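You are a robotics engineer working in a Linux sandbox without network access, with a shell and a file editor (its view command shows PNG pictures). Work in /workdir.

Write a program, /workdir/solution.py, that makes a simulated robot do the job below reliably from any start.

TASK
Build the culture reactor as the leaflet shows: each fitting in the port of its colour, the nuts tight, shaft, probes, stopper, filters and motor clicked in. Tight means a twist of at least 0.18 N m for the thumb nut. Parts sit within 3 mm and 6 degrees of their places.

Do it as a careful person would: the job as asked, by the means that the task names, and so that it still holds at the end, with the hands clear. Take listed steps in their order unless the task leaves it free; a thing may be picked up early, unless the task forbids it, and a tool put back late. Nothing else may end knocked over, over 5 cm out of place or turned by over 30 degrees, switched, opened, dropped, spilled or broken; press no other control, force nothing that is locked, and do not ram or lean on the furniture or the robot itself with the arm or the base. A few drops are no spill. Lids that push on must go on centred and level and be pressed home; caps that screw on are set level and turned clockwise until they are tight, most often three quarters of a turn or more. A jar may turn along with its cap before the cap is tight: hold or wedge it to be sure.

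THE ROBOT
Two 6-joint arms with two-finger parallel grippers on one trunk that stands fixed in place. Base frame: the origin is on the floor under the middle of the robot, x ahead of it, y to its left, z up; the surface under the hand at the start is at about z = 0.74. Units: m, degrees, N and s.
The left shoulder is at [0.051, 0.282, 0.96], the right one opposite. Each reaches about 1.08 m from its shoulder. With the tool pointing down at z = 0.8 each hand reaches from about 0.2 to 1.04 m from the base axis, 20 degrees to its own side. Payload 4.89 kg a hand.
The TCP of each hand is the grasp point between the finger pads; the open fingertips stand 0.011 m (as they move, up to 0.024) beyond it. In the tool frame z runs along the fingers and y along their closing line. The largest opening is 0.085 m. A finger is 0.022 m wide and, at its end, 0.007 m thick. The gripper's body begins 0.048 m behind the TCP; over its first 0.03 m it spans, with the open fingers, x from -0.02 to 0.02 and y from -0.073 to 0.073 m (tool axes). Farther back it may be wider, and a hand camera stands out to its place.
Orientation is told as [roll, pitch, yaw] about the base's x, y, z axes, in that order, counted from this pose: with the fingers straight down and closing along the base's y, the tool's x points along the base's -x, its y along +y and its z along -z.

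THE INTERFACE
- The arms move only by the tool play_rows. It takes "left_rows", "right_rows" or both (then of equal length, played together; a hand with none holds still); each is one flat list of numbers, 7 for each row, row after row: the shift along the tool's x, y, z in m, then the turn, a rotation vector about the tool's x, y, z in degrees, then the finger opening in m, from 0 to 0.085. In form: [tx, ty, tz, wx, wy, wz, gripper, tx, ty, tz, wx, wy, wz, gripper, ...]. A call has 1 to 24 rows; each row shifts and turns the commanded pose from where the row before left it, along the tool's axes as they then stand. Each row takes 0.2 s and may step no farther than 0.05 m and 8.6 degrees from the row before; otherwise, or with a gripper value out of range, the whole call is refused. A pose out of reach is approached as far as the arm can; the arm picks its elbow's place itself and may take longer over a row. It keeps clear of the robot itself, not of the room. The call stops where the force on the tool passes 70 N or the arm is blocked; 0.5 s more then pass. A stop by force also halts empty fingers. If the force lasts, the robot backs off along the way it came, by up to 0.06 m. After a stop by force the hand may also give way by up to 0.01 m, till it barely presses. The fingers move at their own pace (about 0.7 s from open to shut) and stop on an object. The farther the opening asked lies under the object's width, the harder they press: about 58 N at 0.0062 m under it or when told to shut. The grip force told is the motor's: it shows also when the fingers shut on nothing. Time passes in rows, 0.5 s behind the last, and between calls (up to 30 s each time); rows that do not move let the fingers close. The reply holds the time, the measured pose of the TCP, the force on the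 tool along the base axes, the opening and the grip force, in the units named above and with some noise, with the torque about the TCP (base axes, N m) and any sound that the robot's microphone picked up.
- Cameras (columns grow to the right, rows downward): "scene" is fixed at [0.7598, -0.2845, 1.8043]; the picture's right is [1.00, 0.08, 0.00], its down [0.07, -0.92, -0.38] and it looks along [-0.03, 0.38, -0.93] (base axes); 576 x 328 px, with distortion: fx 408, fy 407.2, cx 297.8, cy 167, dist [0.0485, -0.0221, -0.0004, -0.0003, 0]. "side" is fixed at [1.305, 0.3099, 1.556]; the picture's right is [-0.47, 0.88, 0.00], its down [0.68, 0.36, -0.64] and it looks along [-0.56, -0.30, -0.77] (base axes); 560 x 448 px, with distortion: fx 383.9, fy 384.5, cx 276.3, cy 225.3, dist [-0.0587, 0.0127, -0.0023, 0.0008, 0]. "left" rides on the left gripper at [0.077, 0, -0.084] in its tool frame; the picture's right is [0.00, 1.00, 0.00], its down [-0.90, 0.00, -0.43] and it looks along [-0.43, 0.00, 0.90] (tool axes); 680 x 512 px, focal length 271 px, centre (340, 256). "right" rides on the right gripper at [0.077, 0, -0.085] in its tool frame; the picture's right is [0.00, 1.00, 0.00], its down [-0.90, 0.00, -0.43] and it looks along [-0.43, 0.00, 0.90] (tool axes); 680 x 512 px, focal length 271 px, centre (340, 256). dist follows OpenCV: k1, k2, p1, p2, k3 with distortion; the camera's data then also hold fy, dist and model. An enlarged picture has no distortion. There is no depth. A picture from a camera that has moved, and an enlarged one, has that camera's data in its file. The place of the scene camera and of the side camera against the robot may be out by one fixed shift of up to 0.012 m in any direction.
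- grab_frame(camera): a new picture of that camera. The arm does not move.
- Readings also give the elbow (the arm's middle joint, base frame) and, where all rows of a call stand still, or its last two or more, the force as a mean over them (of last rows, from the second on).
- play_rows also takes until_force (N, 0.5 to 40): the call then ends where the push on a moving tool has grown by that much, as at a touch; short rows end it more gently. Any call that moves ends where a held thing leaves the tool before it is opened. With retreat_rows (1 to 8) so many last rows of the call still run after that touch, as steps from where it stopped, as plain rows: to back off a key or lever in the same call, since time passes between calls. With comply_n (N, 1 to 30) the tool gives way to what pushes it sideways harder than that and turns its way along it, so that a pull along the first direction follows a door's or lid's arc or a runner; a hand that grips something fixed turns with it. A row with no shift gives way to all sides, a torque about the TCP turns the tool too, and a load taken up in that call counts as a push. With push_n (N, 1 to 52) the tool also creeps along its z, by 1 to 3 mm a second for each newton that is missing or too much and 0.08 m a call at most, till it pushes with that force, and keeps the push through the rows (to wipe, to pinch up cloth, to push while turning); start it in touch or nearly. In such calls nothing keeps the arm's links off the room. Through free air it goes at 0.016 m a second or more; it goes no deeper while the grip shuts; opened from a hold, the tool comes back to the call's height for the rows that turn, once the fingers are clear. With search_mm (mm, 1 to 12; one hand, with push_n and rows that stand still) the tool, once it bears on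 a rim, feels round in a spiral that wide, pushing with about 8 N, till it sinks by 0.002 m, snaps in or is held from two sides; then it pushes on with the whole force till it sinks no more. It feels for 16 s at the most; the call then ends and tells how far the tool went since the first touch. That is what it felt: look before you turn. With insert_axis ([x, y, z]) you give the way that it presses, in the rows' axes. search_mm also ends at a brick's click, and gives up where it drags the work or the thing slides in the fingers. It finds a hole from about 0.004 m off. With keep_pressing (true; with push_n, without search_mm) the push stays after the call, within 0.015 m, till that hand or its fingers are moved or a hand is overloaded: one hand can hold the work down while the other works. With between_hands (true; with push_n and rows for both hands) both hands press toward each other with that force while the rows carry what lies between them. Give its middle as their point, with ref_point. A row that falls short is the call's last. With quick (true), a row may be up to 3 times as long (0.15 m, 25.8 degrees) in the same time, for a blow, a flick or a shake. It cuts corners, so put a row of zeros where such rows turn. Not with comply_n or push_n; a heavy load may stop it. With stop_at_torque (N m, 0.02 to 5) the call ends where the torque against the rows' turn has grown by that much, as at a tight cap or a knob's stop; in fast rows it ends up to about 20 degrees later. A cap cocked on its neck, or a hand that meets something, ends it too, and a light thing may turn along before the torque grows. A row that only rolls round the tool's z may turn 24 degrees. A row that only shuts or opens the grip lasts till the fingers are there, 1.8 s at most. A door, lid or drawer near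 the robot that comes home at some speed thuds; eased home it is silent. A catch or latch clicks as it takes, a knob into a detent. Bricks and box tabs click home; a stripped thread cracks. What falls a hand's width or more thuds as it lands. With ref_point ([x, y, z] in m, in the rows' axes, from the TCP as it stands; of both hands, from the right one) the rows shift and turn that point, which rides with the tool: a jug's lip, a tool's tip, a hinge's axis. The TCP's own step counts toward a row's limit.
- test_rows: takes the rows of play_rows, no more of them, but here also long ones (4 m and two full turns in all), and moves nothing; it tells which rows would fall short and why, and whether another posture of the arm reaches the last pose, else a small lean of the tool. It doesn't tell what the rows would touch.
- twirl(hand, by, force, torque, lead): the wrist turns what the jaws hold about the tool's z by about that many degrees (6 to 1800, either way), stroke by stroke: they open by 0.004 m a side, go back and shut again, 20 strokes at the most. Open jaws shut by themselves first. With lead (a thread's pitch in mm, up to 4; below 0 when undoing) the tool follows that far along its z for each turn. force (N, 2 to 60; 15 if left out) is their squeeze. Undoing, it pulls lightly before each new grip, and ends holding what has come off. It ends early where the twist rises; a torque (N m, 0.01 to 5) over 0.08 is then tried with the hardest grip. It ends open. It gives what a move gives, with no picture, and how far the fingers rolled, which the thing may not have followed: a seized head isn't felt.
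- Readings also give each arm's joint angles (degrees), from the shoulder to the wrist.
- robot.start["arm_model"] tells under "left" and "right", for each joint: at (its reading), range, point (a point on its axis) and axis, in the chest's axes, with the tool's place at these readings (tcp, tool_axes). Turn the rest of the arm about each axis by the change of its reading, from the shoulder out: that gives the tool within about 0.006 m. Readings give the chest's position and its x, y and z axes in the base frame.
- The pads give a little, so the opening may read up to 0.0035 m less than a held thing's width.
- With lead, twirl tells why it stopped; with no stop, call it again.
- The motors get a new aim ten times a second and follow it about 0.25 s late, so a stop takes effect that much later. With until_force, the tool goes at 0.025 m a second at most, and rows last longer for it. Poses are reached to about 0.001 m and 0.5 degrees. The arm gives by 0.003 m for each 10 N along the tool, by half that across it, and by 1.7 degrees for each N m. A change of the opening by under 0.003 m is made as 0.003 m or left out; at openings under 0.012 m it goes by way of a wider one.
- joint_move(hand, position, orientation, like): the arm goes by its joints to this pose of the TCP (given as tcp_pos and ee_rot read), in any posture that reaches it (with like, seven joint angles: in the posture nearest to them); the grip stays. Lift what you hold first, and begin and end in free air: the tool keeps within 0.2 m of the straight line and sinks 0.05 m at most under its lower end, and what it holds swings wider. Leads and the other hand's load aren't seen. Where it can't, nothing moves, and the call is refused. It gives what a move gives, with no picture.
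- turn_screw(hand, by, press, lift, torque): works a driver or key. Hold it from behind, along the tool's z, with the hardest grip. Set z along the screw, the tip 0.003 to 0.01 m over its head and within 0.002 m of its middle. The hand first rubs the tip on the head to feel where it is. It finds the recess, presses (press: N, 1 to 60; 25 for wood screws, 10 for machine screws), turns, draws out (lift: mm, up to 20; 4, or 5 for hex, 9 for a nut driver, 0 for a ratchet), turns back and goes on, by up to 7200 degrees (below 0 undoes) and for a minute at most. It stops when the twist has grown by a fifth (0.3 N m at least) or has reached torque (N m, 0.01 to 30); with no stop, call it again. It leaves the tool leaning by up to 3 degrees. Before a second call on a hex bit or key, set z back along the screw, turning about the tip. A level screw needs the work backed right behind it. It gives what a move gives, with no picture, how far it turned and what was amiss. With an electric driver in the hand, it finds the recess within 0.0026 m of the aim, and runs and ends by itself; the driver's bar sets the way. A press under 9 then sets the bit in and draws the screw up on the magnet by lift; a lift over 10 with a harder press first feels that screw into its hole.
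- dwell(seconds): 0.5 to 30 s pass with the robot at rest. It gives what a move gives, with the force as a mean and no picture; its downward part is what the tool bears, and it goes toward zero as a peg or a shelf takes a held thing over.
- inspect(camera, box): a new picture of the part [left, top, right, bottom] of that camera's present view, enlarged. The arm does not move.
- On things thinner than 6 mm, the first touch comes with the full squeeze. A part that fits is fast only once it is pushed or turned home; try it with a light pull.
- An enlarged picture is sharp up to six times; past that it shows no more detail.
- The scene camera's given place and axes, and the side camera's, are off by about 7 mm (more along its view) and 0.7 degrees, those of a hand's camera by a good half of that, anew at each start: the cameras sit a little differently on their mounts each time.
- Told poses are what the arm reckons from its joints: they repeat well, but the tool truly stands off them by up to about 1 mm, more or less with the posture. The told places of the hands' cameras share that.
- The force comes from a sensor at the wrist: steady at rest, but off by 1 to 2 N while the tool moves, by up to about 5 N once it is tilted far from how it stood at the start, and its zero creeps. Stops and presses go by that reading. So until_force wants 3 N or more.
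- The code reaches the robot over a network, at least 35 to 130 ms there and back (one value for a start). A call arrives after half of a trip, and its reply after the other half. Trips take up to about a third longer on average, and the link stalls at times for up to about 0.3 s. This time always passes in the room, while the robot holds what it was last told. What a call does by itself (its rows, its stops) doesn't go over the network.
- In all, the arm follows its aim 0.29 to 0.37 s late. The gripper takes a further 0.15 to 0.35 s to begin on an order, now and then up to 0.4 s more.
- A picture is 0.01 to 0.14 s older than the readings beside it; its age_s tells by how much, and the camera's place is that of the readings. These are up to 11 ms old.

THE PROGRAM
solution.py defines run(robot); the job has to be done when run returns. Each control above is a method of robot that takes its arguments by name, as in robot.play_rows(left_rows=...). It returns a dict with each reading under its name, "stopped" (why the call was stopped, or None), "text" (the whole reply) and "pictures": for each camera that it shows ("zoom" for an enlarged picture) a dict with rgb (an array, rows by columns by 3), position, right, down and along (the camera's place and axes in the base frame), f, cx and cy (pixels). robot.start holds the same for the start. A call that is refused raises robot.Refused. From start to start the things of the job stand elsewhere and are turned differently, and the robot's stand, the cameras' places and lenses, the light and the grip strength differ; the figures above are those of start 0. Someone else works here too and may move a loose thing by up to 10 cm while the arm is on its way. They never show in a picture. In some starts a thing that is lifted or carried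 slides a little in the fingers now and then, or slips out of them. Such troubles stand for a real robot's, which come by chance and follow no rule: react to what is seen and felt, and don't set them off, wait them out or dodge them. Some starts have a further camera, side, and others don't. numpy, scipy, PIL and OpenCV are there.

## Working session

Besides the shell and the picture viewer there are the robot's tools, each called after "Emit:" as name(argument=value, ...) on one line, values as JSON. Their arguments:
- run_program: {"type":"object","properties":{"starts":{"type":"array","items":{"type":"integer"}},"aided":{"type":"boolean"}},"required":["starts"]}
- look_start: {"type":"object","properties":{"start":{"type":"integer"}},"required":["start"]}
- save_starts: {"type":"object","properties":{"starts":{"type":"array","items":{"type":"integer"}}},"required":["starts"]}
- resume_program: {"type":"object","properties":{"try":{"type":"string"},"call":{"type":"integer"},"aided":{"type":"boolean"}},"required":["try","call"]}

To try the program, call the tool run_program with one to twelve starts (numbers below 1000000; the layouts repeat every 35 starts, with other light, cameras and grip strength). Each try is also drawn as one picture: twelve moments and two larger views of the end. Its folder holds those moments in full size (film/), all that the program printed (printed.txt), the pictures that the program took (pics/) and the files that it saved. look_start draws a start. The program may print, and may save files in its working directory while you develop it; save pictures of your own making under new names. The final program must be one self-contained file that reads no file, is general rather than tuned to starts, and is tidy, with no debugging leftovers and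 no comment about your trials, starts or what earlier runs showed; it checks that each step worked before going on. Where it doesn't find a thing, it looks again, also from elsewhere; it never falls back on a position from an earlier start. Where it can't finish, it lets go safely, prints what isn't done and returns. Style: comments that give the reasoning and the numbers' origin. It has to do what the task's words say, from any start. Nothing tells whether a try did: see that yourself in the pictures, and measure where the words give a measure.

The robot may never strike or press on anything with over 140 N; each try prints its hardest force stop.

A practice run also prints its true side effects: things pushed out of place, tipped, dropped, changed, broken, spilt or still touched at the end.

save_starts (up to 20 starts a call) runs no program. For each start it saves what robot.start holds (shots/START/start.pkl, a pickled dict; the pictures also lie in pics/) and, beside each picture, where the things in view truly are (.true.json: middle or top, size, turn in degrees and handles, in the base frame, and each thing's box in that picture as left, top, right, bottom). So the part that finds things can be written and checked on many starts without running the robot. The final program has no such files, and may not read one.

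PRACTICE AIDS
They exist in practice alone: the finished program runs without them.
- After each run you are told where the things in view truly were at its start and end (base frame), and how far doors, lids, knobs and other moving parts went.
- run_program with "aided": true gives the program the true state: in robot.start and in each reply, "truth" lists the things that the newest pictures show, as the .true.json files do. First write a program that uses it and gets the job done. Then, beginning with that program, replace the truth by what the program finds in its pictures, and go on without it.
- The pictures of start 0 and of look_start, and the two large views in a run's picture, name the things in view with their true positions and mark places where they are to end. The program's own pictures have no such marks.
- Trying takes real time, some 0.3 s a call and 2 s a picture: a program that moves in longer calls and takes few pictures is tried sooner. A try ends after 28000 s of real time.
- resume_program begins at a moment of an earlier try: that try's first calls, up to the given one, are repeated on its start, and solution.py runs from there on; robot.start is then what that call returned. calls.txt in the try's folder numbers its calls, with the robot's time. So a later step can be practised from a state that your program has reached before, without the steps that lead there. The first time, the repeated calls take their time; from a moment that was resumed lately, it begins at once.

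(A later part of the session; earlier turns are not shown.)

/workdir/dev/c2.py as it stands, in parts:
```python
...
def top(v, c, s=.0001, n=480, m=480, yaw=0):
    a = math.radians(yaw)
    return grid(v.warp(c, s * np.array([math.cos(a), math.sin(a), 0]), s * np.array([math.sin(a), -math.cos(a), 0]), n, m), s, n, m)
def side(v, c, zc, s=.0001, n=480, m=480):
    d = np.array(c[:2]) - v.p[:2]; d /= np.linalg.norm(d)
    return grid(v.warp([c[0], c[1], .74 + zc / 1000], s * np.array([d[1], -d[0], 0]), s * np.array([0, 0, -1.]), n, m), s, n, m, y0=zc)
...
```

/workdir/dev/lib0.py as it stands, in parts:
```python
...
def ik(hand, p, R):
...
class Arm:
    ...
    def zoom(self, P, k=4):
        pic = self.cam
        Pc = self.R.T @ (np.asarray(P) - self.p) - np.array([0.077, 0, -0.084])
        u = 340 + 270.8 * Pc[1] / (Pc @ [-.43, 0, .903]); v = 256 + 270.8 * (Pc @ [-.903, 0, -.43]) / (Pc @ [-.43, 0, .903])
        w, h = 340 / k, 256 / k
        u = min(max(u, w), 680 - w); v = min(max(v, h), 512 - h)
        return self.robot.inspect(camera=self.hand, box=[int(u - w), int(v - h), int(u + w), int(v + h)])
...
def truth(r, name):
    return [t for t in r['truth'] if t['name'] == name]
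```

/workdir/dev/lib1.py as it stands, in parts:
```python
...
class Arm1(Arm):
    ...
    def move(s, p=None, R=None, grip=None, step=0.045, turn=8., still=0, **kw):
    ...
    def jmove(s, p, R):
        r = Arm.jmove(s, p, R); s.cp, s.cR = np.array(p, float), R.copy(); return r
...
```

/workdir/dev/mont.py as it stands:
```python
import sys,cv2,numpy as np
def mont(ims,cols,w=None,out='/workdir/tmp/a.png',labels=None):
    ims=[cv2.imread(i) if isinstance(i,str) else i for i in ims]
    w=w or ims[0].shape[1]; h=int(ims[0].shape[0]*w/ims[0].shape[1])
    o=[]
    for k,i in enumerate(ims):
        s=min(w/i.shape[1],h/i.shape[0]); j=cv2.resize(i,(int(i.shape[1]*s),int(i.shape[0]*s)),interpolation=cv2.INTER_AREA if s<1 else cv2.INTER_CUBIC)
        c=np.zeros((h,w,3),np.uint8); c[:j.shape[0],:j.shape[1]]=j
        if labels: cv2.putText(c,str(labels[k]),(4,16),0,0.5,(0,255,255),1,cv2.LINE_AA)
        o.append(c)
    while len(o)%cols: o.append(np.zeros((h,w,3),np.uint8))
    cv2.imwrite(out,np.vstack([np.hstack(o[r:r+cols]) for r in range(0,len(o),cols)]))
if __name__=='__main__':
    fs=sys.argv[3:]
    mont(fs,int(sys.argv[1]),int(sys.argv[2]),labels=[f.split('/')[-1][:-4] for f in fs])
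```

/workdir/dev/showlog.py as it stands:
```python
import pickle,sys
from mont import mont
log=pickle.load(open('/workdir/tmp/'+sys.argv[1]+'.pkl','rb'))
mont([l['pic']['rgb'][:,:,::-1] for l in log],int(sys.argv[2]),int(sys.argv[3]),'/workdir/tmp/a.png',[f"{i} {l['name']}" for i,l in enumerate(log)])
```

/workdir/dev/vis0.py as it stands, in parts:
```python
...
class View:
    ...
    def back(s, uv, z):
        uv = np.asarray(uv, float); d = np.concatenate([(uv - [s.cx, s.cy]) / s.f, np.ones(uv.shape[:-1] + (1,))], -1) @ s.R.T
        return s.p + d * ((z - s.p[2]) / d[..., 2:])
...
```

```bash
cd /workdir; grep -v "^    z" runs/008_start7/printed.txt | cut -c1-250 | head -26; grep -n "heard" runs/008_start7/printed.txt | cut -c1-200; sed -n '/^temperature/,/TRUE/p' runs/008_start7/printed.txt | grep "^    z" | tr -d '\n'; echo; sed -n '/^oxygen/,/TRUE/p' runs/008_start7/printed.txt | grep "^    z" | tr -d '\n'; cd dev; python3 showlog.py e5 6 310
```

```text
search t 596.6 p [0.745  0.1772 0.8918] e [0. 0. 0.] [-0.1, -0.2, 0.3] F [ 0.5 -1.1  0.1] T [0.12 0.03 0.03] o 0.0258 gf 48.8 the left tool went since the first touch: [-0.0001, 0.0001, 0.0] | stopped in row 4 (left hand): it sank and bears again, or
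turn t 606.3 p [0.7451 0.1772 0.8908] e [ 0.1  0.  -1.7] [0.0, -0.1, -172.2] F [-0.2 -0.5  3.2] T [0.09 0.03 0.05] o 0.0255 gf 48.7 
turn t 615.2 p [0.745  0.1771 0.8895] e [ 0.  -0.1 -3. ] [0.2, -0.1, -172.3] F [-0.4 -1.1  2.7] T [0.13 0.02 0.04] o 0.0255 gf 49.3 
turn t 624.2 p [0.7447 0.1772 0.8883] e [-0.3  0.  -4.2] [0.1, 0.2, -172.1] F [-0.4 -0.4  3. ] T [ 0.11 -0.02  0.05] o 0.0251 gf 49.1 
turn t 632.7 p [0.745  0.1773 0.8869] e [ 0.   0.1 -5.6] [0.0, -0.1, -172.0] F [-0.6  0.2  2.3] T [ 0.04 -0.02  0.05] o 0.0258 gf 48.4 
turn t 642.0 p [0.745  0.177  0.8858] e [ 0.  -0.2 -6.7] [0.1, -0.2, -172.2] F [ 0.8 -0.7  2.3] T [0.12 0.12 0.03] o 0.0251 gf 48.4 
turn t 650.6 p [0.745  0.1771 0.8847] e [ 0.  -0.1 -7.8] [0.1, -0.1, -172.2] F [0.  0.  3.5] T [-0.07  0.1   0.03] o 0.0255 gf 48.9 
turn t 659.1 p [0.7448 0.177  0.883 ] e [-0.2 -0.2 -9.5] [0.0, -0.3, -150.8] F [-0.3 -0.9  0.3] T [ 0.04 -0.02 -0.25] o 0.0251 gf 48.9 stopped in row 14 (left hand): the torque grew by the amount asked; the commanded pose is now the measured one
rest t 661.0 p [0.7448 0.177  0.883 ] e [0. 0. 0.] [0.0, -0.3, -149.3] F [ 0.1 -0.6  0.2] T [0.08 0.02 0.02] o 0.0338 gf 0.0 
more t 662.8 p [0.7448 0.177  0.883 ] e [0. 0. 0.] [0.0, -0.3, -154.9] F [0.2 0.  1.3] T [0.09 0.28 0.28] o 0.0255 gf 48.4 
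more t 664.5 p [0.7448 0.1771 0.883 ] e [0.  0.1 0. ] [0.0, -0.3, -160.8] F [ 1.5 -1.2  0.4] T [ 0.35 -0.04  0.22] o 0.0255 gf 48.6 
more t 666.3 p [0.7448 0.1771 0.883 ] e [0.  0.1 0. ] [0.0, -0.3, -166.6] F [ 0.8 -0.7  0.6] T [-0.02  0.    0.26] o 0.0255 gf 49.0 
more t 668.0 p [0.7447 0.1772 0.8829] e [-0.1  0.2 -0.1] [0.0, -0.3, -172.6] F [ 0.2  0.3 -0.3] T [-0.26 -0.03  0.41] o 0.0255 gf 48.7 
   TRUE thumb nut [0.872, 0.142, 0.865] -58.0 0 [0.856, 0.874] {}
   TRUE thumb nut [0.828, 0.265, 0.865] 115.0 0 [0.856, 0.874] {}
   TRUE thumb nut [0.745, 0.177, 0.865] 88.0 0 [0.856, 0.874] {}
picked t 745.9 p [0.5294 0.2288 0.7702] e [-0.6 -0.2 -0.1] [0.1, 0.2, 0.1] F [ 0.3 -1.   0.8] T [0.1  0.03 0.04] o 0.0201 gf 48.8 
coupling t 752.9 p [0.817  0.1918 0.9043] e [0. 0. 0.] [0.1, 0.1, 0.1] F [ 0.4 -0.5  1.5] T [0.04 0.02 0.03] o 0.0201 gf 48.7 stopped in row 10 (left hand): the force on the tool changed by as much as was asked; the commanded pose now lies on the row
push t 754.5 p [0.8171 0.1918 0.9043] e [0. 0. 0.] [0.1, 0.0, 0.1] F [-4.9 -1.  15.3] T [0.07 0.06 0.05] o 0.0201 gf 48.7 
   TRUE drive coupling [0.818, 0.192, 0.883] 12.0 0 [0.874, 0.892] {}
picked t 766.5 p [0.6551 0.0199 0.8445] e [ 0.1 -0.1  0.1] [0.1, 0.1, -37.8] F [ 0.3 -1.   0.6] T [0.12 0.05 0.03] o 0.0179 gf 49.3 
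temperature probe in 0.9034 t 777.2 p [0.8524 0.1844 0.9113] e [-0.2  0.3 -0.1] [0.0, -0.3, 76.9] F [ 0.  -0.7 -0.1] T [0.07 0.   0.04] o 0.0175 gf 49.0 
   TRUE temperature probe [0.853, 0.184, 0.853] -28.0 0 [0.803, 0.903] {}
picked t 804.4 p [0.7503 0.0626 0.8541] e [ 0.3  0.6 -0.3] [0.1, 0.0, -37.9] F [ 0.1 -0.7 -0.1] T [0.11 0.   0.03] o 0.0179 gf 49.0 
oxygen probe in 0.9034 t 814.3 p [0.8285 0.1577 0.9113] e [ 0.5 -0.1 -0.1] [0.2, -0.1, 16.9] F [ 0.  -1.5  0. ] T [ 0.2  -0.01  0.03] o 0.0179 gf 48.8 
   TRUE oxygen probe [0.829, 0.158, 0.848] -74.0 0 [0.793, 0.903] {}
33:    z 0.9032 e 8.3 Fz 14.0 ['heard: snap']
50:    z 0.9029 e 12.5 Fz 22.5 ['heard: snap']
    z 0.9101 e 0.2 Fz -0.4 []    z 0.9082 e -0.2 Fz 0.2 []    z 0.9071 e 0.2 Fz -0.5 []    z 0.9053 e -0.1 Fz 0.1 []    z 0.9045 e 0.6 Fz 0.5 []    z 0.9045 e 2.1 Fz 3.7 []    z 0.9044 e 3.5 Fz 5.5 []    z 0.9041 e 4.7 Fz 9.3 []    z 0.9041 e 6.2 Fz 11.0 []    z 0.9040 e 7.6 Fz 14.3 []    z 0.9032 e 8.3 Fz 14.0 ['heard: snap']
    z 0.9101 e 0.2 Fz -0.1 []    z 0.9082 e -0.2 Fz -0.1 []    z 0.9070 e 0.1 Fz -0.2 []    z 0.9053 e -0.1 Fz 0.1 []    z 0.9044 e 0.5 Fz 0.5 []    z 0.9044 e 2.0 Fz 3.9 []    z 0.9043 e 3.4 Fz 6.1 []    z 0.9043 e 4.9 Fz 9.4 []    z 0.9043 e 6.4 Fz 11.1 []    z 0.9042 e 7.8 Fz 13.0 []    z 0.9042 e 9.3 Fz 16.2 []    z 0.9042 e 10.8 Fz 18.4 []    z 0.9041 e 12.2 Fz 21.6 []    z 0.9029 e 12.5 Fz 22.5 ['heard: snap']
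```

View /workdir/tmp/a.png

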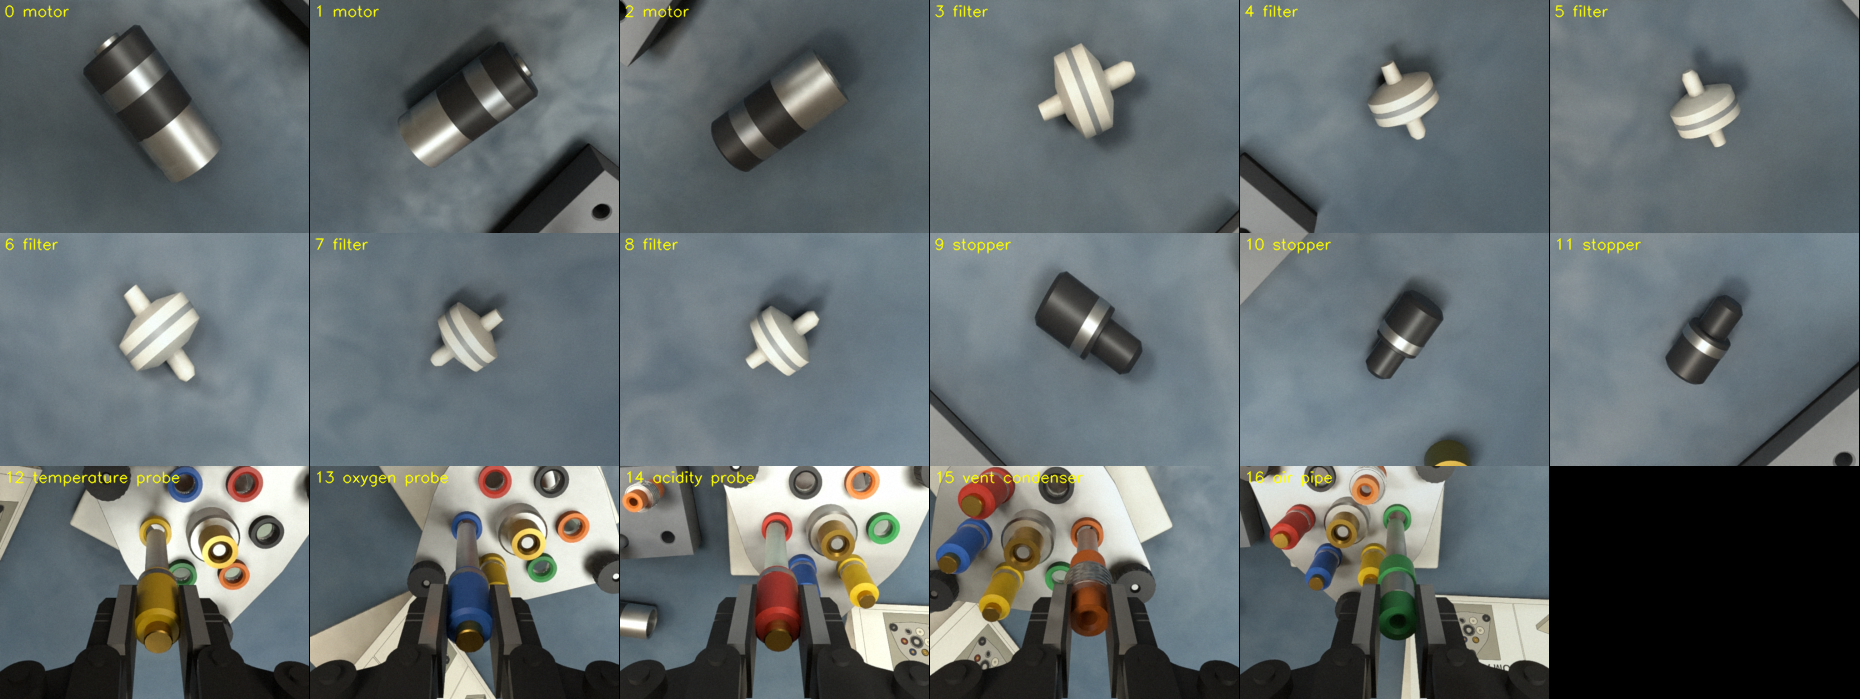

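```bash
cd /workdir/dev
cat > c4.py <<'EOF'
from c2 import *
log = pickle.load(open('/workdir/tmp/e5.pkl', 'rb')); cal=np.load('/workdir/tmp/cal7.npy'); V=[View(l['pic'],cal) for l in log]
e3 = [View(l['pic'],cal) for l in pickle.load(open('/workdir/tmp/e3.pkl', 'rb'))]
def at(v,u,w,z): return v.back(np.array([u,w])*680/310,z)
def lying(v,a,b,z,s,n,m):
    A_,B_=at(v,*a,z),at(v,*b,z); d=B_-A_; c=(A_+B_)/2; yaw=math.degrees(math.atan2(d[1],d[0])); print(np.round(c,4),round(yaw,1))
    return top(v,c,s,n,m,yaw)
C=np.array([.8171,.1922])
mont([lying(V[0],(108,42),(199,168),.759,.00015,640,480),lying(V[3],(1040-930,111),(1134-930,68),.7525,.00006,640,480),lying(V[6],(129,290-233),(191,379-233),.7525,.00006,640,480),
 lying(V[9],(1049-930,292-233),(1133-930,362-233),.749,.00006,640,480), top(e3[1],[*C,.76],.0004,640,480,-133), side(e3[7],C+.074*np.array([math.cos(math.radians(82)),math.sin(math.radians(82))]),60,.0003,640,480)],3,640)
EOF
python3 c4.py
```

```text
[ 0.7767 -0.0711  0.759 ] 36.5
[0.5105 0.0408 0.7525] 111.9
[0.6459 0.3648 0.7525] 38.0
[0.5494 0.1713 0.749 ] 53.3
```

View /workdir/tmp/a.png

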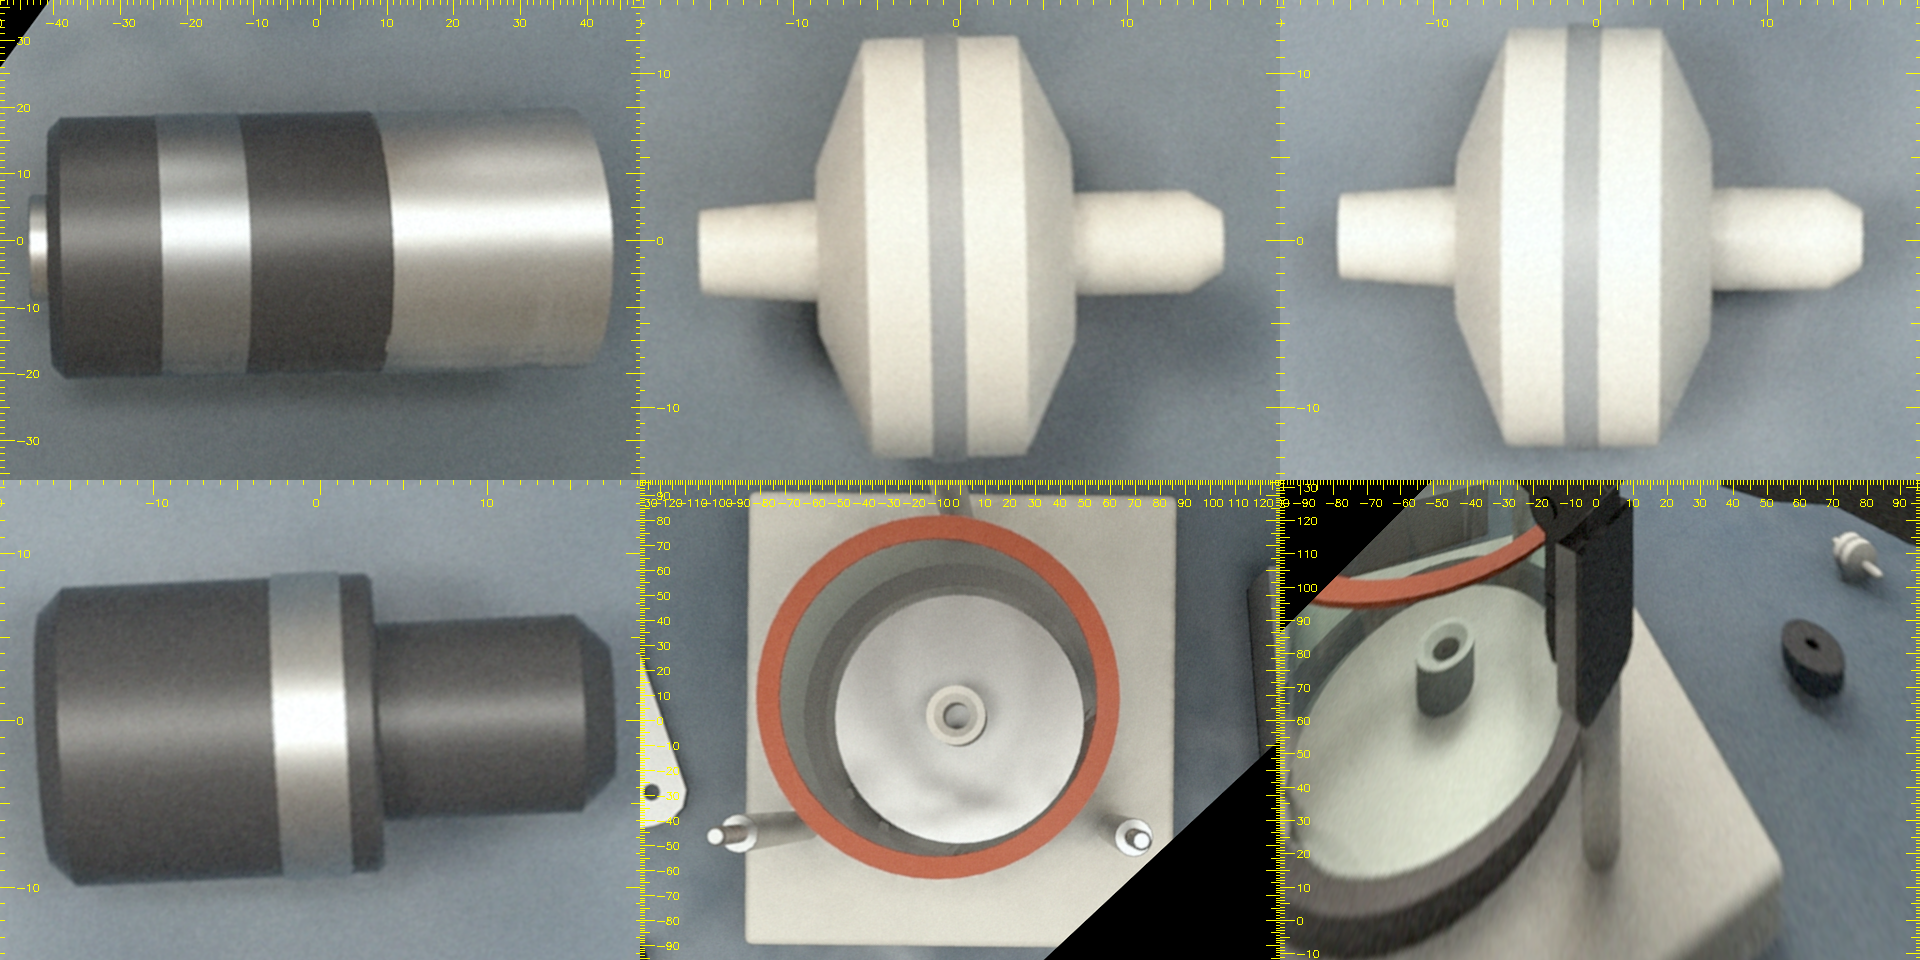

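```bash
cd /workdir/dev
cat > p1_kin.py <<'EOF'
import math

import cv2
import numpy as np
from scipy import ndimage
from scipy.optimize import least_squares
from scipy.spatial import ConvexHull
from scipy.spatial.transform import Rotation

MM = 0.001
UP = np.array([0.0, 0.0, 1.0])
TABLE = 0.74  # height of the bench, from the task's description


# ---------------------------------------------------------------- poses
# A pose is a 4 x 4 matrix; a stack of them is a path.

def pose(position=(0, 0, 0), rotation=np.eye(3)):
    T = np.eye(4)
    T[:3, :3], T[:3, 3] = rotation, position
    return T


def turn(axis, degrees):
    return Rotation.from_rotvec(np.radians(degrees) * unit(axis)).as_matrix()


def unit(v):
    v = np.asarray(v, float)
    return v / np.maximum(np.linalg.norm(v, axis=-1, keepdims=True), 1e-12)


def heading(degrees):
    return np.array([math.cos(math.radians(degrees)), math.sin(math.radians(degrees)), 0.0])


def bearing(v):
    return math.degrees(math.atan2(v[1], v[0]))


def angle(a, b):
    return math.degrees(math.acos(np.clip(unit(a) @ unit(b), -1, 1)))


def wrap(degrees):
    return (degrees + 180) % 360 - 180


def inverse(T):
    return pose(-T[:3, :3].T @ T[:3, 3], T[:3, :3].T)


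def apply(T, points):
    return np.asarray(points) @ T[:3, :3].T + T[:3, 3]


def shifted(T, by):
    return pose(T[:3, 3] + by, T[:3, :3])


def standing(x, y, z=TABLE, yaw=0.0):
    return pose((x, y, z), turn(UP, yaw))


def flat_distance(a, b):
    return math.hypot(a[0] - b[0], a[1] - b[1])


def line(A, B, step=0.01, degrees=4.0):
    """The poses from A (left out) straight to B."""
    w = Rotation.from_matrix(A[:3, :3].T @ B[:3, :3]).as_rotvec()
    d = B[:3, 3] - A[:3, 3]
    n = max(1, math.ceil(np.linalg.norm(d) / step - 1e-6), math.ceil(np.degrees(np.linalg.norm(w)) / degrees - 1e-6))
    k = np.arange(1, n + 1)[:, None] / n
    path = np.tile(np.eye(4), (n, 1, 1))
    path[:, :3, :3] = A[:3, :3] @ Rotation.from_rotvec(k * w).as_matrix()
    path[:, :3, 3] = A[:3, 3] + k * d
    return path


FINGERS_DOWN = np.diag([-1.0, 1.0, -1.0])  # the tool's axes at roll = pitch = yaw = 0


def hand_axes(yaw, lean=0.0, roll=0.0):
    """Tool axes with the camera looking toward `yaw`. A positive lean swings the fingers the same way, which
    brings the camera underneath; a roll makes one finger lower than the other."""
    return turn(UP, yaw) @ turn((1, 0, 0), roll) @ turn((0, 1, 0), -lean) @ FINGERS_DOWN


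def tip_length(opening):
    """How far the fingertips stand beyond the TCP. The fingers swing on 57.5 mm links, which gives the
    11 mm (open) to 24 mm of the robot's description."""
    return math.sqrt(0.0575 ** 2 - (opening / 2 - 0.0057) ** 2) - 0.033


# ---------------------------------------------------------------- arm geometry

class Linkage:
    """Closed-form kinematics of one arm with the elbow up; lengths as in robot.start["arm_model"]."""
    UPPER, FORE, SIDE, WRIST, TOOL = 0.425, 0.392, 0.134, 0.1, 0.242
    # Turn, shoulder, elbow, wrist pitch, wrist tilt and roll. The elbow stays 14 degrees from straight and the
    # wrist 30 from lined up, where the arm follows badly; the roll ends 3 degrees short of the allowed 170.
    LOW = np.radians([-165, -90, 14, -60, -60, -167])
    HIGH = np.radians([165, 108, 155, 268, 60, 167])

    def __init__(self, foot):
        self.foot = np.asarray(foot, float)
        self.side = -self.SIDE * np.sign(foot[1])  # the wrist sits toward the robot's middle

    def joints(self, path):
        """Joint angles for the poses, and whether each pose is within reach."""
        path = path.reshape(-1, 4, 4)
        W = path[:, :3, 3] - self.TOOL * path[:, :3, 2] - self.foot
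        out = np.sqrt(np.maximum(W[:, 0] ** 2 + W[:, 1] ** 2 - self.SIDE ** 2, 1e-6))
        q = np.empty((len(path), 6))
        q[:, 0] = np.arctan2(W[:, 1], W[:, 0]) - np.arctan2(self.side, out)
        M = Rotation.from_euler('z', -q[:, :1]).as_matrix() @ path[:, :3, :3] @ FINGERS_DOWN
        pitch = np.arctan2(M[:, 0, 2], M[:, 2, 2])
        x, z = out - self.WRIST * np.cos(pitch), W[:, 2] + self.WRIST * np.sin(pitch)
        bend = (x * x + z * z - self.UPPER ** 2 - self.FORE ** 2) / (2 * self.UPPER * self.FORE)
        q[:, 2] = np.arccos(np.clip(bend, -1, 1))
        q[:, 1] = np.arctan2(x, z) - np.arctan2(self.FORE * np.sin(q[:, 2]), self.UPPER + self.FORE * np.cos(q[:, 2]))
        q[:, 3] = q[:, 1] + q[:, 2] - pitch
        q[:, 4] = -np.arcsin(np.clip(M[:, 1, 2], -1, 1))
        q[:, 5] = np.arctan2(M[:, 1, 0], M[:, 1, 1])
        return q, ((q >= self.LOW) & (q <= self.HIGH)).all(1) & (out > 0.2)

    def reaches(self, path):
        q, ok = self.joints(path)
        return bool(ok.all()) and (len(q) < 2 or np.abs(np.diff(q[:, 5])).max() < math.pi)

    def chain(self, q):
        """Elbow, forearm's end, two wrist points and tool pose for rows of joint angles."""
        def in_plane(a):
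            return np.stack([np.sin(a), 0 * a, np.cos(a)], 1)
        pitch = q[:, 1] + q[:, 2] - q[:, 3]
        elbow = self.UPPER * in_plane(q[:, 1])
        fore = elbow + self.FORE * in_plane(q[:, 1] + q[:, 2])
        first = fore + [0, self.side, 0]
        second = first + self.WRIST * in_plane(pitch + math.pi / 2)
        swing = Rotation.from_euler('z', q[:, :1])
        points = [swing.apply(p) + self.foot for p in (elbow, fore, first, second)]
        path = np.tile(np.eye(4), (len(q), 1, 1))
        wrist = Rotation.from_euler('YXZ', np.stack([pitch, q[:, 4], q[:, 5]], 1))
        path[:, :3, :3] = (swing * wrist).as_matrix() @ FINGERS_DOWN
        path[:, :3, 3] = points[3] + self.TOOL * path[:, :3, 2]
        return points, path

    def sweep(self, A, B):
        """The poses from A (left out) to B with all joints moving evenly, so that none passes its limit."""
        (a, b), _ = self.joints(np.stack([A, B]))
        n = max(1, math.ceil(np.abs((b - a) * [3, 3, 3, 1.5, 1.5, 1]).max() / math.radians(4)))
        path = self.chain(a + (b - a) * np.arange(1, n + 1)[:, None] / n)[1]
        path[-1] = B
        return path
EOF
cat > d_survey.py <<'EOF'
import sys, pickle; sys.path.insert(0, '/workdir/dev')
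from p1_kin import *
import lib1
def run(robot):
    L, Rr = lib1.Arm1(robot, 'left'), lib1.Arm1(robot, 'right'); log = []
    Rr.move([Rr.p[0], Rr.p[1], 1.15]); Rr.jmove([.3, -.6, 1.2], hand_axes(-30)); L.move([L.p[0], L.p[1], 1.14])
    def shot(name, box):
        r = robot.inspect(camera='left', box=box); log.append(dict(name=name, p=L.p.copy(), R=L.R.copy(), pic=r['pictures']['zoom']))
    for x, y, yaw, lean in ((.45, .42, 0, 0), (.78, .5, 0, 12), (.78, .22, 0, 12), (.72, -.05, -10, 8), (.5, -.12, 0, 0), (.32, .08, 0, 0), (.6, .15, 0, 0)):
        L.jmove([x, y, 1.13], hand_axes(yaw, lean)); L.move()
        for box in ([0, 0, 350, 300], [330, 0, 680, 300]): shot('over', box)
    C = np.array([*lib1.truth(robot.start, 'reactor base')[0]['centre'][:2], .85]); K = Linkage([.06, .42, .96]); b = bearing(C - K.foot)
    for yaw, h, back in ((0, .34, .2), (-80, .26, .0), (-160, .24, 0), (-160, .34, -.05), (160, .2, -.03), (80, .24, .0), (0, .2, .12)):
        T = pose(C + heading(b + yaw) * (.077 - back) + [0, 0, h - .084], hand_axes(b + yaw))
        while not K.reaches(T): T = shifted(T, -.01 * heading(b))
        L.jmove(T[:3, 3], T[:3, :3]); L.move(); r = L.zoom(C, h * 9); log.append(dict(name='ring', P=C, p=L.p.copy(), R=L.R.copy(), pic=r['pictures']['zoom']))
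    import os
    pickle.dump(dict(log=log, truth=robot.start['truth']), open('/workdir/data/ov_%s.pkl' % os.getcwd().split('start')[-1], 'wb'))
EOF
mkdir -p /workdir/data; cp d_survey.py ../solution.py; python3 -c "
from p1_kin import *
import lib0
for h,f in (('left',[.06,.42,.96]),('right',[.06,-.42,.96])):
    K=Linkage(f); T=pose([.6,.1,.9],hand_axes(40,25,10)); q,ok=K.joints(T); print(np.degrees(q).round(1),ok,lib0.ik(h,T[:3,3],T[:3,:3]).round(1),np.abs(K.chain(q)[1][0]-T).max())
print(hand_axes(0,30)[:,2], tip_length(.085),tip_length(0),tip_length(.02))
"
```

```text
[[-28.4  28.1  96.  124.7  26.8  66. ]] [ True] [ 28.4  28.1   0.   96.  124.7 116.8  66. ] 2.220446049250313e-16
[[ 29.2  32.8  95.  151.2  13.5   5.8]] [ True] [ 29.2  32.8   0.   95.  151.2  76.5  -5.8] 3.3306690738754696e-16
[ 0.5        0.        -0.8660254] 0.011181557238286656 0.0242167807552994 0.024338991968816476
```

Emit:
run_program(starts=[0,1,4,9,13,16,22,31], aided=true)

```text
start 0: the simulator could not run this start; take another

start 1: the simulator could not run this start; take another

start 4: the simulator could not run this start; take another

start 9: the program ran to its end; ended at 60 s after 52 calls; force stops 0; side effects: none; picture: runs/009_start9/film.png
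truly, at the start (base frame, m): reactor base middle [0.723, 0.031, 0.806], turned -96.0 degrees; steel impeller middle [0.88, -0.056, 0.75], turned 124.0 degrees; spacer sleeve middle [0.923, 0.146, 0.75], turned 170.0 degrees; plastic impeller middle [0.729, 0.197, 0.75], turned 74.0 degrees; drive coupling middle [0.464, 0.107, 0.749], turned 46.0 degrees; head plate middle [1.065, 0.13, 0.752], turned -128.0 degrees; air pipe middle [0.517, -0.119, 0.804], turned 156.0 degrees; vent condenser middle [0.579, -0.093, 0.787], turned 156.0 degrees; stirrer shaft middle [0.475, -0.101, 0.804], turned 156.0 degrees; thumb nut middle [0.876, 0.189, 0.749], turned 64.0 degrees; thumb nut middle [0.632, 0.17, 0.749], turned -54.0 degrees; thumb nut middle [0.801, 0.258, 0.749], turned -82.0 degrees; acidity probe middle [0.536, -0.075, 0.799], turned 156.0 degrees; oxygen probe middle [0.559, -0.137, 0.799], turned 156.0 degrees; temperature probe middle [0.494, -0.057, 0.794], turned 156.0 degrees; blanking stopper middle [0.332, 0.08, 0.749], turned 15.0 degrees
truly, at the end (base frame, m): reactor base middle [0.723, 0.031, 0.806], turned -96.0 degrees; steel impeller middle [0.88, -0.056, 0.75], turned 124.0 degrees; spacer sleeve middle [0.923, 0.146, 0.75], turned 170.0 degrees; plastic impeller middle [0.729, 0.197, 0.75], turned 74.0 degrees; drive coupling middle [0.464, 0.107, 0.749], turned 46.0 degrees; head plate middle [1.065, 0.13, 0.752], turned -128.0 degrees; air pipe middle [0.517, -0.119, 0.804], turned 156.0 degrees; vent condenser middle [0.579, -0.093, 0.787], turned 156.0 degrees; stirrer shaft middle [0.475, -0.101, 0.804], turned 156.0 degrees; thumb nut middle [0.876, 0.189, 0.749], turned 64.0 degrees; thumb nut middle [0.632, 0.17, 0.749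], turned -54.0 degrees; thumb nut middle [0.801, 0.258, 0.749], turned -82.0 degrees; acidity probe middle [0.536, -0.075, 0.799], turned 156.0 degrees; oxygen probe middle [0.559, -0.137, 0.799], turned 156.0 degrees; temperature probe middle [0.494, -0.057, 0.794], turned 156.0 degrees; blanking stopper middle [0.332, 0.08, 0.749], turned 15.0 degrees

start 13: the simulator could not run this start; take another

start 16: the program ran to its end; ended at 63 s after 52 calls; force stops 0; side effects: none; picture: runs/009_start16/film.png
truly, at the start (base frame, m): reactor base middle [0.698, -0.035, 0.806], turned 168.0 degrees; steel impeller middle [0.7, 0.165, 0.75], turned 41.0 degrees; spacer sleeve middle [0.746, 0.218, 0.75], turned -57.0 degrees; plastic impeller middle [0.345, -0.006, 0.75], turned 169.0 degrees; drive coupling middle [0.351, 0.06, 0.749], turned -28.0 degrees; head plate middle [0.99, -0.105, 0.752], turned 20.0 degrees; air pipe middle [0.5, -0.124, 0.804], turned 179.0 degrees; vent condenser middle [0.546, -0.077, 0.787], turned 179.0 degrees; stirrer shaft middle [0.454, -0.124, 0.804], turned 179.0 degrees; thumb nut middle [0.85, -0.165, 0.749], turned -165.0 degrees; thumb nut middle [0.861, 0.026, 0.749], turned 104.0 degrees; thumb nut middle [0.979, 0.059, 0.749], turned -84.0 degrees; acidity probe middle [0.5, -0.076, 0.799], turned 179.0 degrees; oxygen probe middle [0.546, -0.125, 0.799], turned 179.0 degrees; temperature probe middle [0.454, -0.076, 0.794], turned 179.0 degrees; blanking stopper middle [0.392, -0.072, 0.749], turned 23.0 degrees
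truly, at the end (base frame, m): reactor base middle [0.698, -0.035, 0.806], turned 168.0 degrees; steel impeller middle [0.7, 0.165, 0.75], turned 41.0 degrees; spacer sleeve middle [0.746, 0.218, 0.75], turned -57.0 degrees; plastic impeller middle [0.345, -0.006, 0.75], turned 169.0 degrees; drive coupling middle [0.351, 0.06, 0.749], turned -28.0 degrees; head plate middle [0.99, -0.105, 0.752], turned 20.0 degrees; air pipe middle [0.5, -0.124, 0.804], turned 179.0 degrees; vent condenser middle [0.546, -0.077, 0.787], turned 179.0 degrees; stirrer shaft middle [0.454, -0.124, 0.804], turned 179.0 degrees; thumb nut middle [0.85, -0.165, 0.749], turned -165.0 degrees; thumb nut middle [0.861, 0.026, 0.749], turned 104.0 degrees; thumb nut middle [0.979, 0.059, 0.749], turned -84.0 degrees; acidity probe middle [0.5, -0.076, 0.799], turned 179.0 degrees; oxygen probe middle [0.546, -0.125, 0.799], turned 179.0 degrees; temperature probe middle [0.454, -0.076, 0.794], turned 179.0 degrees; blanking stopper middle [0.392, -0.072, 0.749], turned 23.0 degrees

start 22: the program ran to its end; ended at 64 s after 52 calls; force stops 0; side effects: none; picture: runs/009_start22/film.png
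truly, at the start (base frame, m): reactor base middle [0.787, -0.085, 0.806], turned -178.0 degrees; steel impeller middle [0.602, -0.231, 0.75], turned 96.0 degrees; spacer sleeve middle [0.557, 0.028, 0.75], turned -114.0 degrees; plastic impeller middle [0.903, 0.101, 0.75], turned -172.0 degrees; drive coupling middle [0.636, 0.105, 0.749], turned -142.0 degrees; head plate middle [1.006, -0.124, 0.752], turned -1.0 degrees; air pipe middle [0.562, -0.156, 0.804], turned 171.0 degrees; vent condenser middle [0.615, -0.116, 0.787], turned 171.0 degrees; stirrer shaft middle [0.517, -0.149, 0.804], turned 171.0 degrees; thumb nut middle [0.741, 0.049, 0.749], turned 164.0 degrees; thumb nut middle [0.723, 0.108, 0.749], turned -49.0 degrees; thumb nut middle [0.975, 0.09, 0.749], turned 176.0 degrees; acidity probe middle [0.57, -0.108, 0.799], turned 171.0 degrees; oxygen probe middle [0.607, -0.163, 0.799], turned 171.0 degrees; temperature probe middle [0.524, -0.101, 0.794], turned 171.0 degrees; blanking stopper middle [0.666, 0.061, 0.749], turned 110.0 degrees
truly, at the end (base frame, m): reactor base middle [0.787, -0.085, 0.806], turned -178.0 degrees; steel impeller middle [0.602, -0.231, 0.75], turned 96.0 degrees; spacer sleeve middle [0.557, 0.028, 0.75], turned -114.0 degrees; plastic impeller middle [0.903, 0.101, 0.75], turned -172.0 degrees; drive coupling middle [0.636, 0.105, 0.749], turned -142.0 degrees; head plate middle [1.006, -0.124, 0.752], turned -1.0 degrees; air pipe middle [0.562, -0.156, 0.804], turned 171.0 degrees; vent condenser middle [0.615, -0.116, 0.787], turned 171.0 degrees; stirrer shaft middle [0.517, -0.149, 0.804], turned 171.0 degrees; thumb nut middle [0.741, 0.049, 0.749], turned 164.0 degrees; thumb nut middle [0.723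, 0.108, 0.749], turned -49.0 degrees; thumb nut middle [0.975, 0.09, 0.749], turned 176.0 degrees; acidity probe middle [0.57, -0.108, 0.799], turned 171.0 degrees; oxygen probe middle [0.607, -0.163, 0.799], turned 171.0 degrees; temperature probe middle [0.524, -0.101, 0.794], turned 171.0 degrees; blanking stopper middle [0.666, 0.061, 0.749], turned 110.0 degrees

start 31: the simulator could not run this start; take another
```

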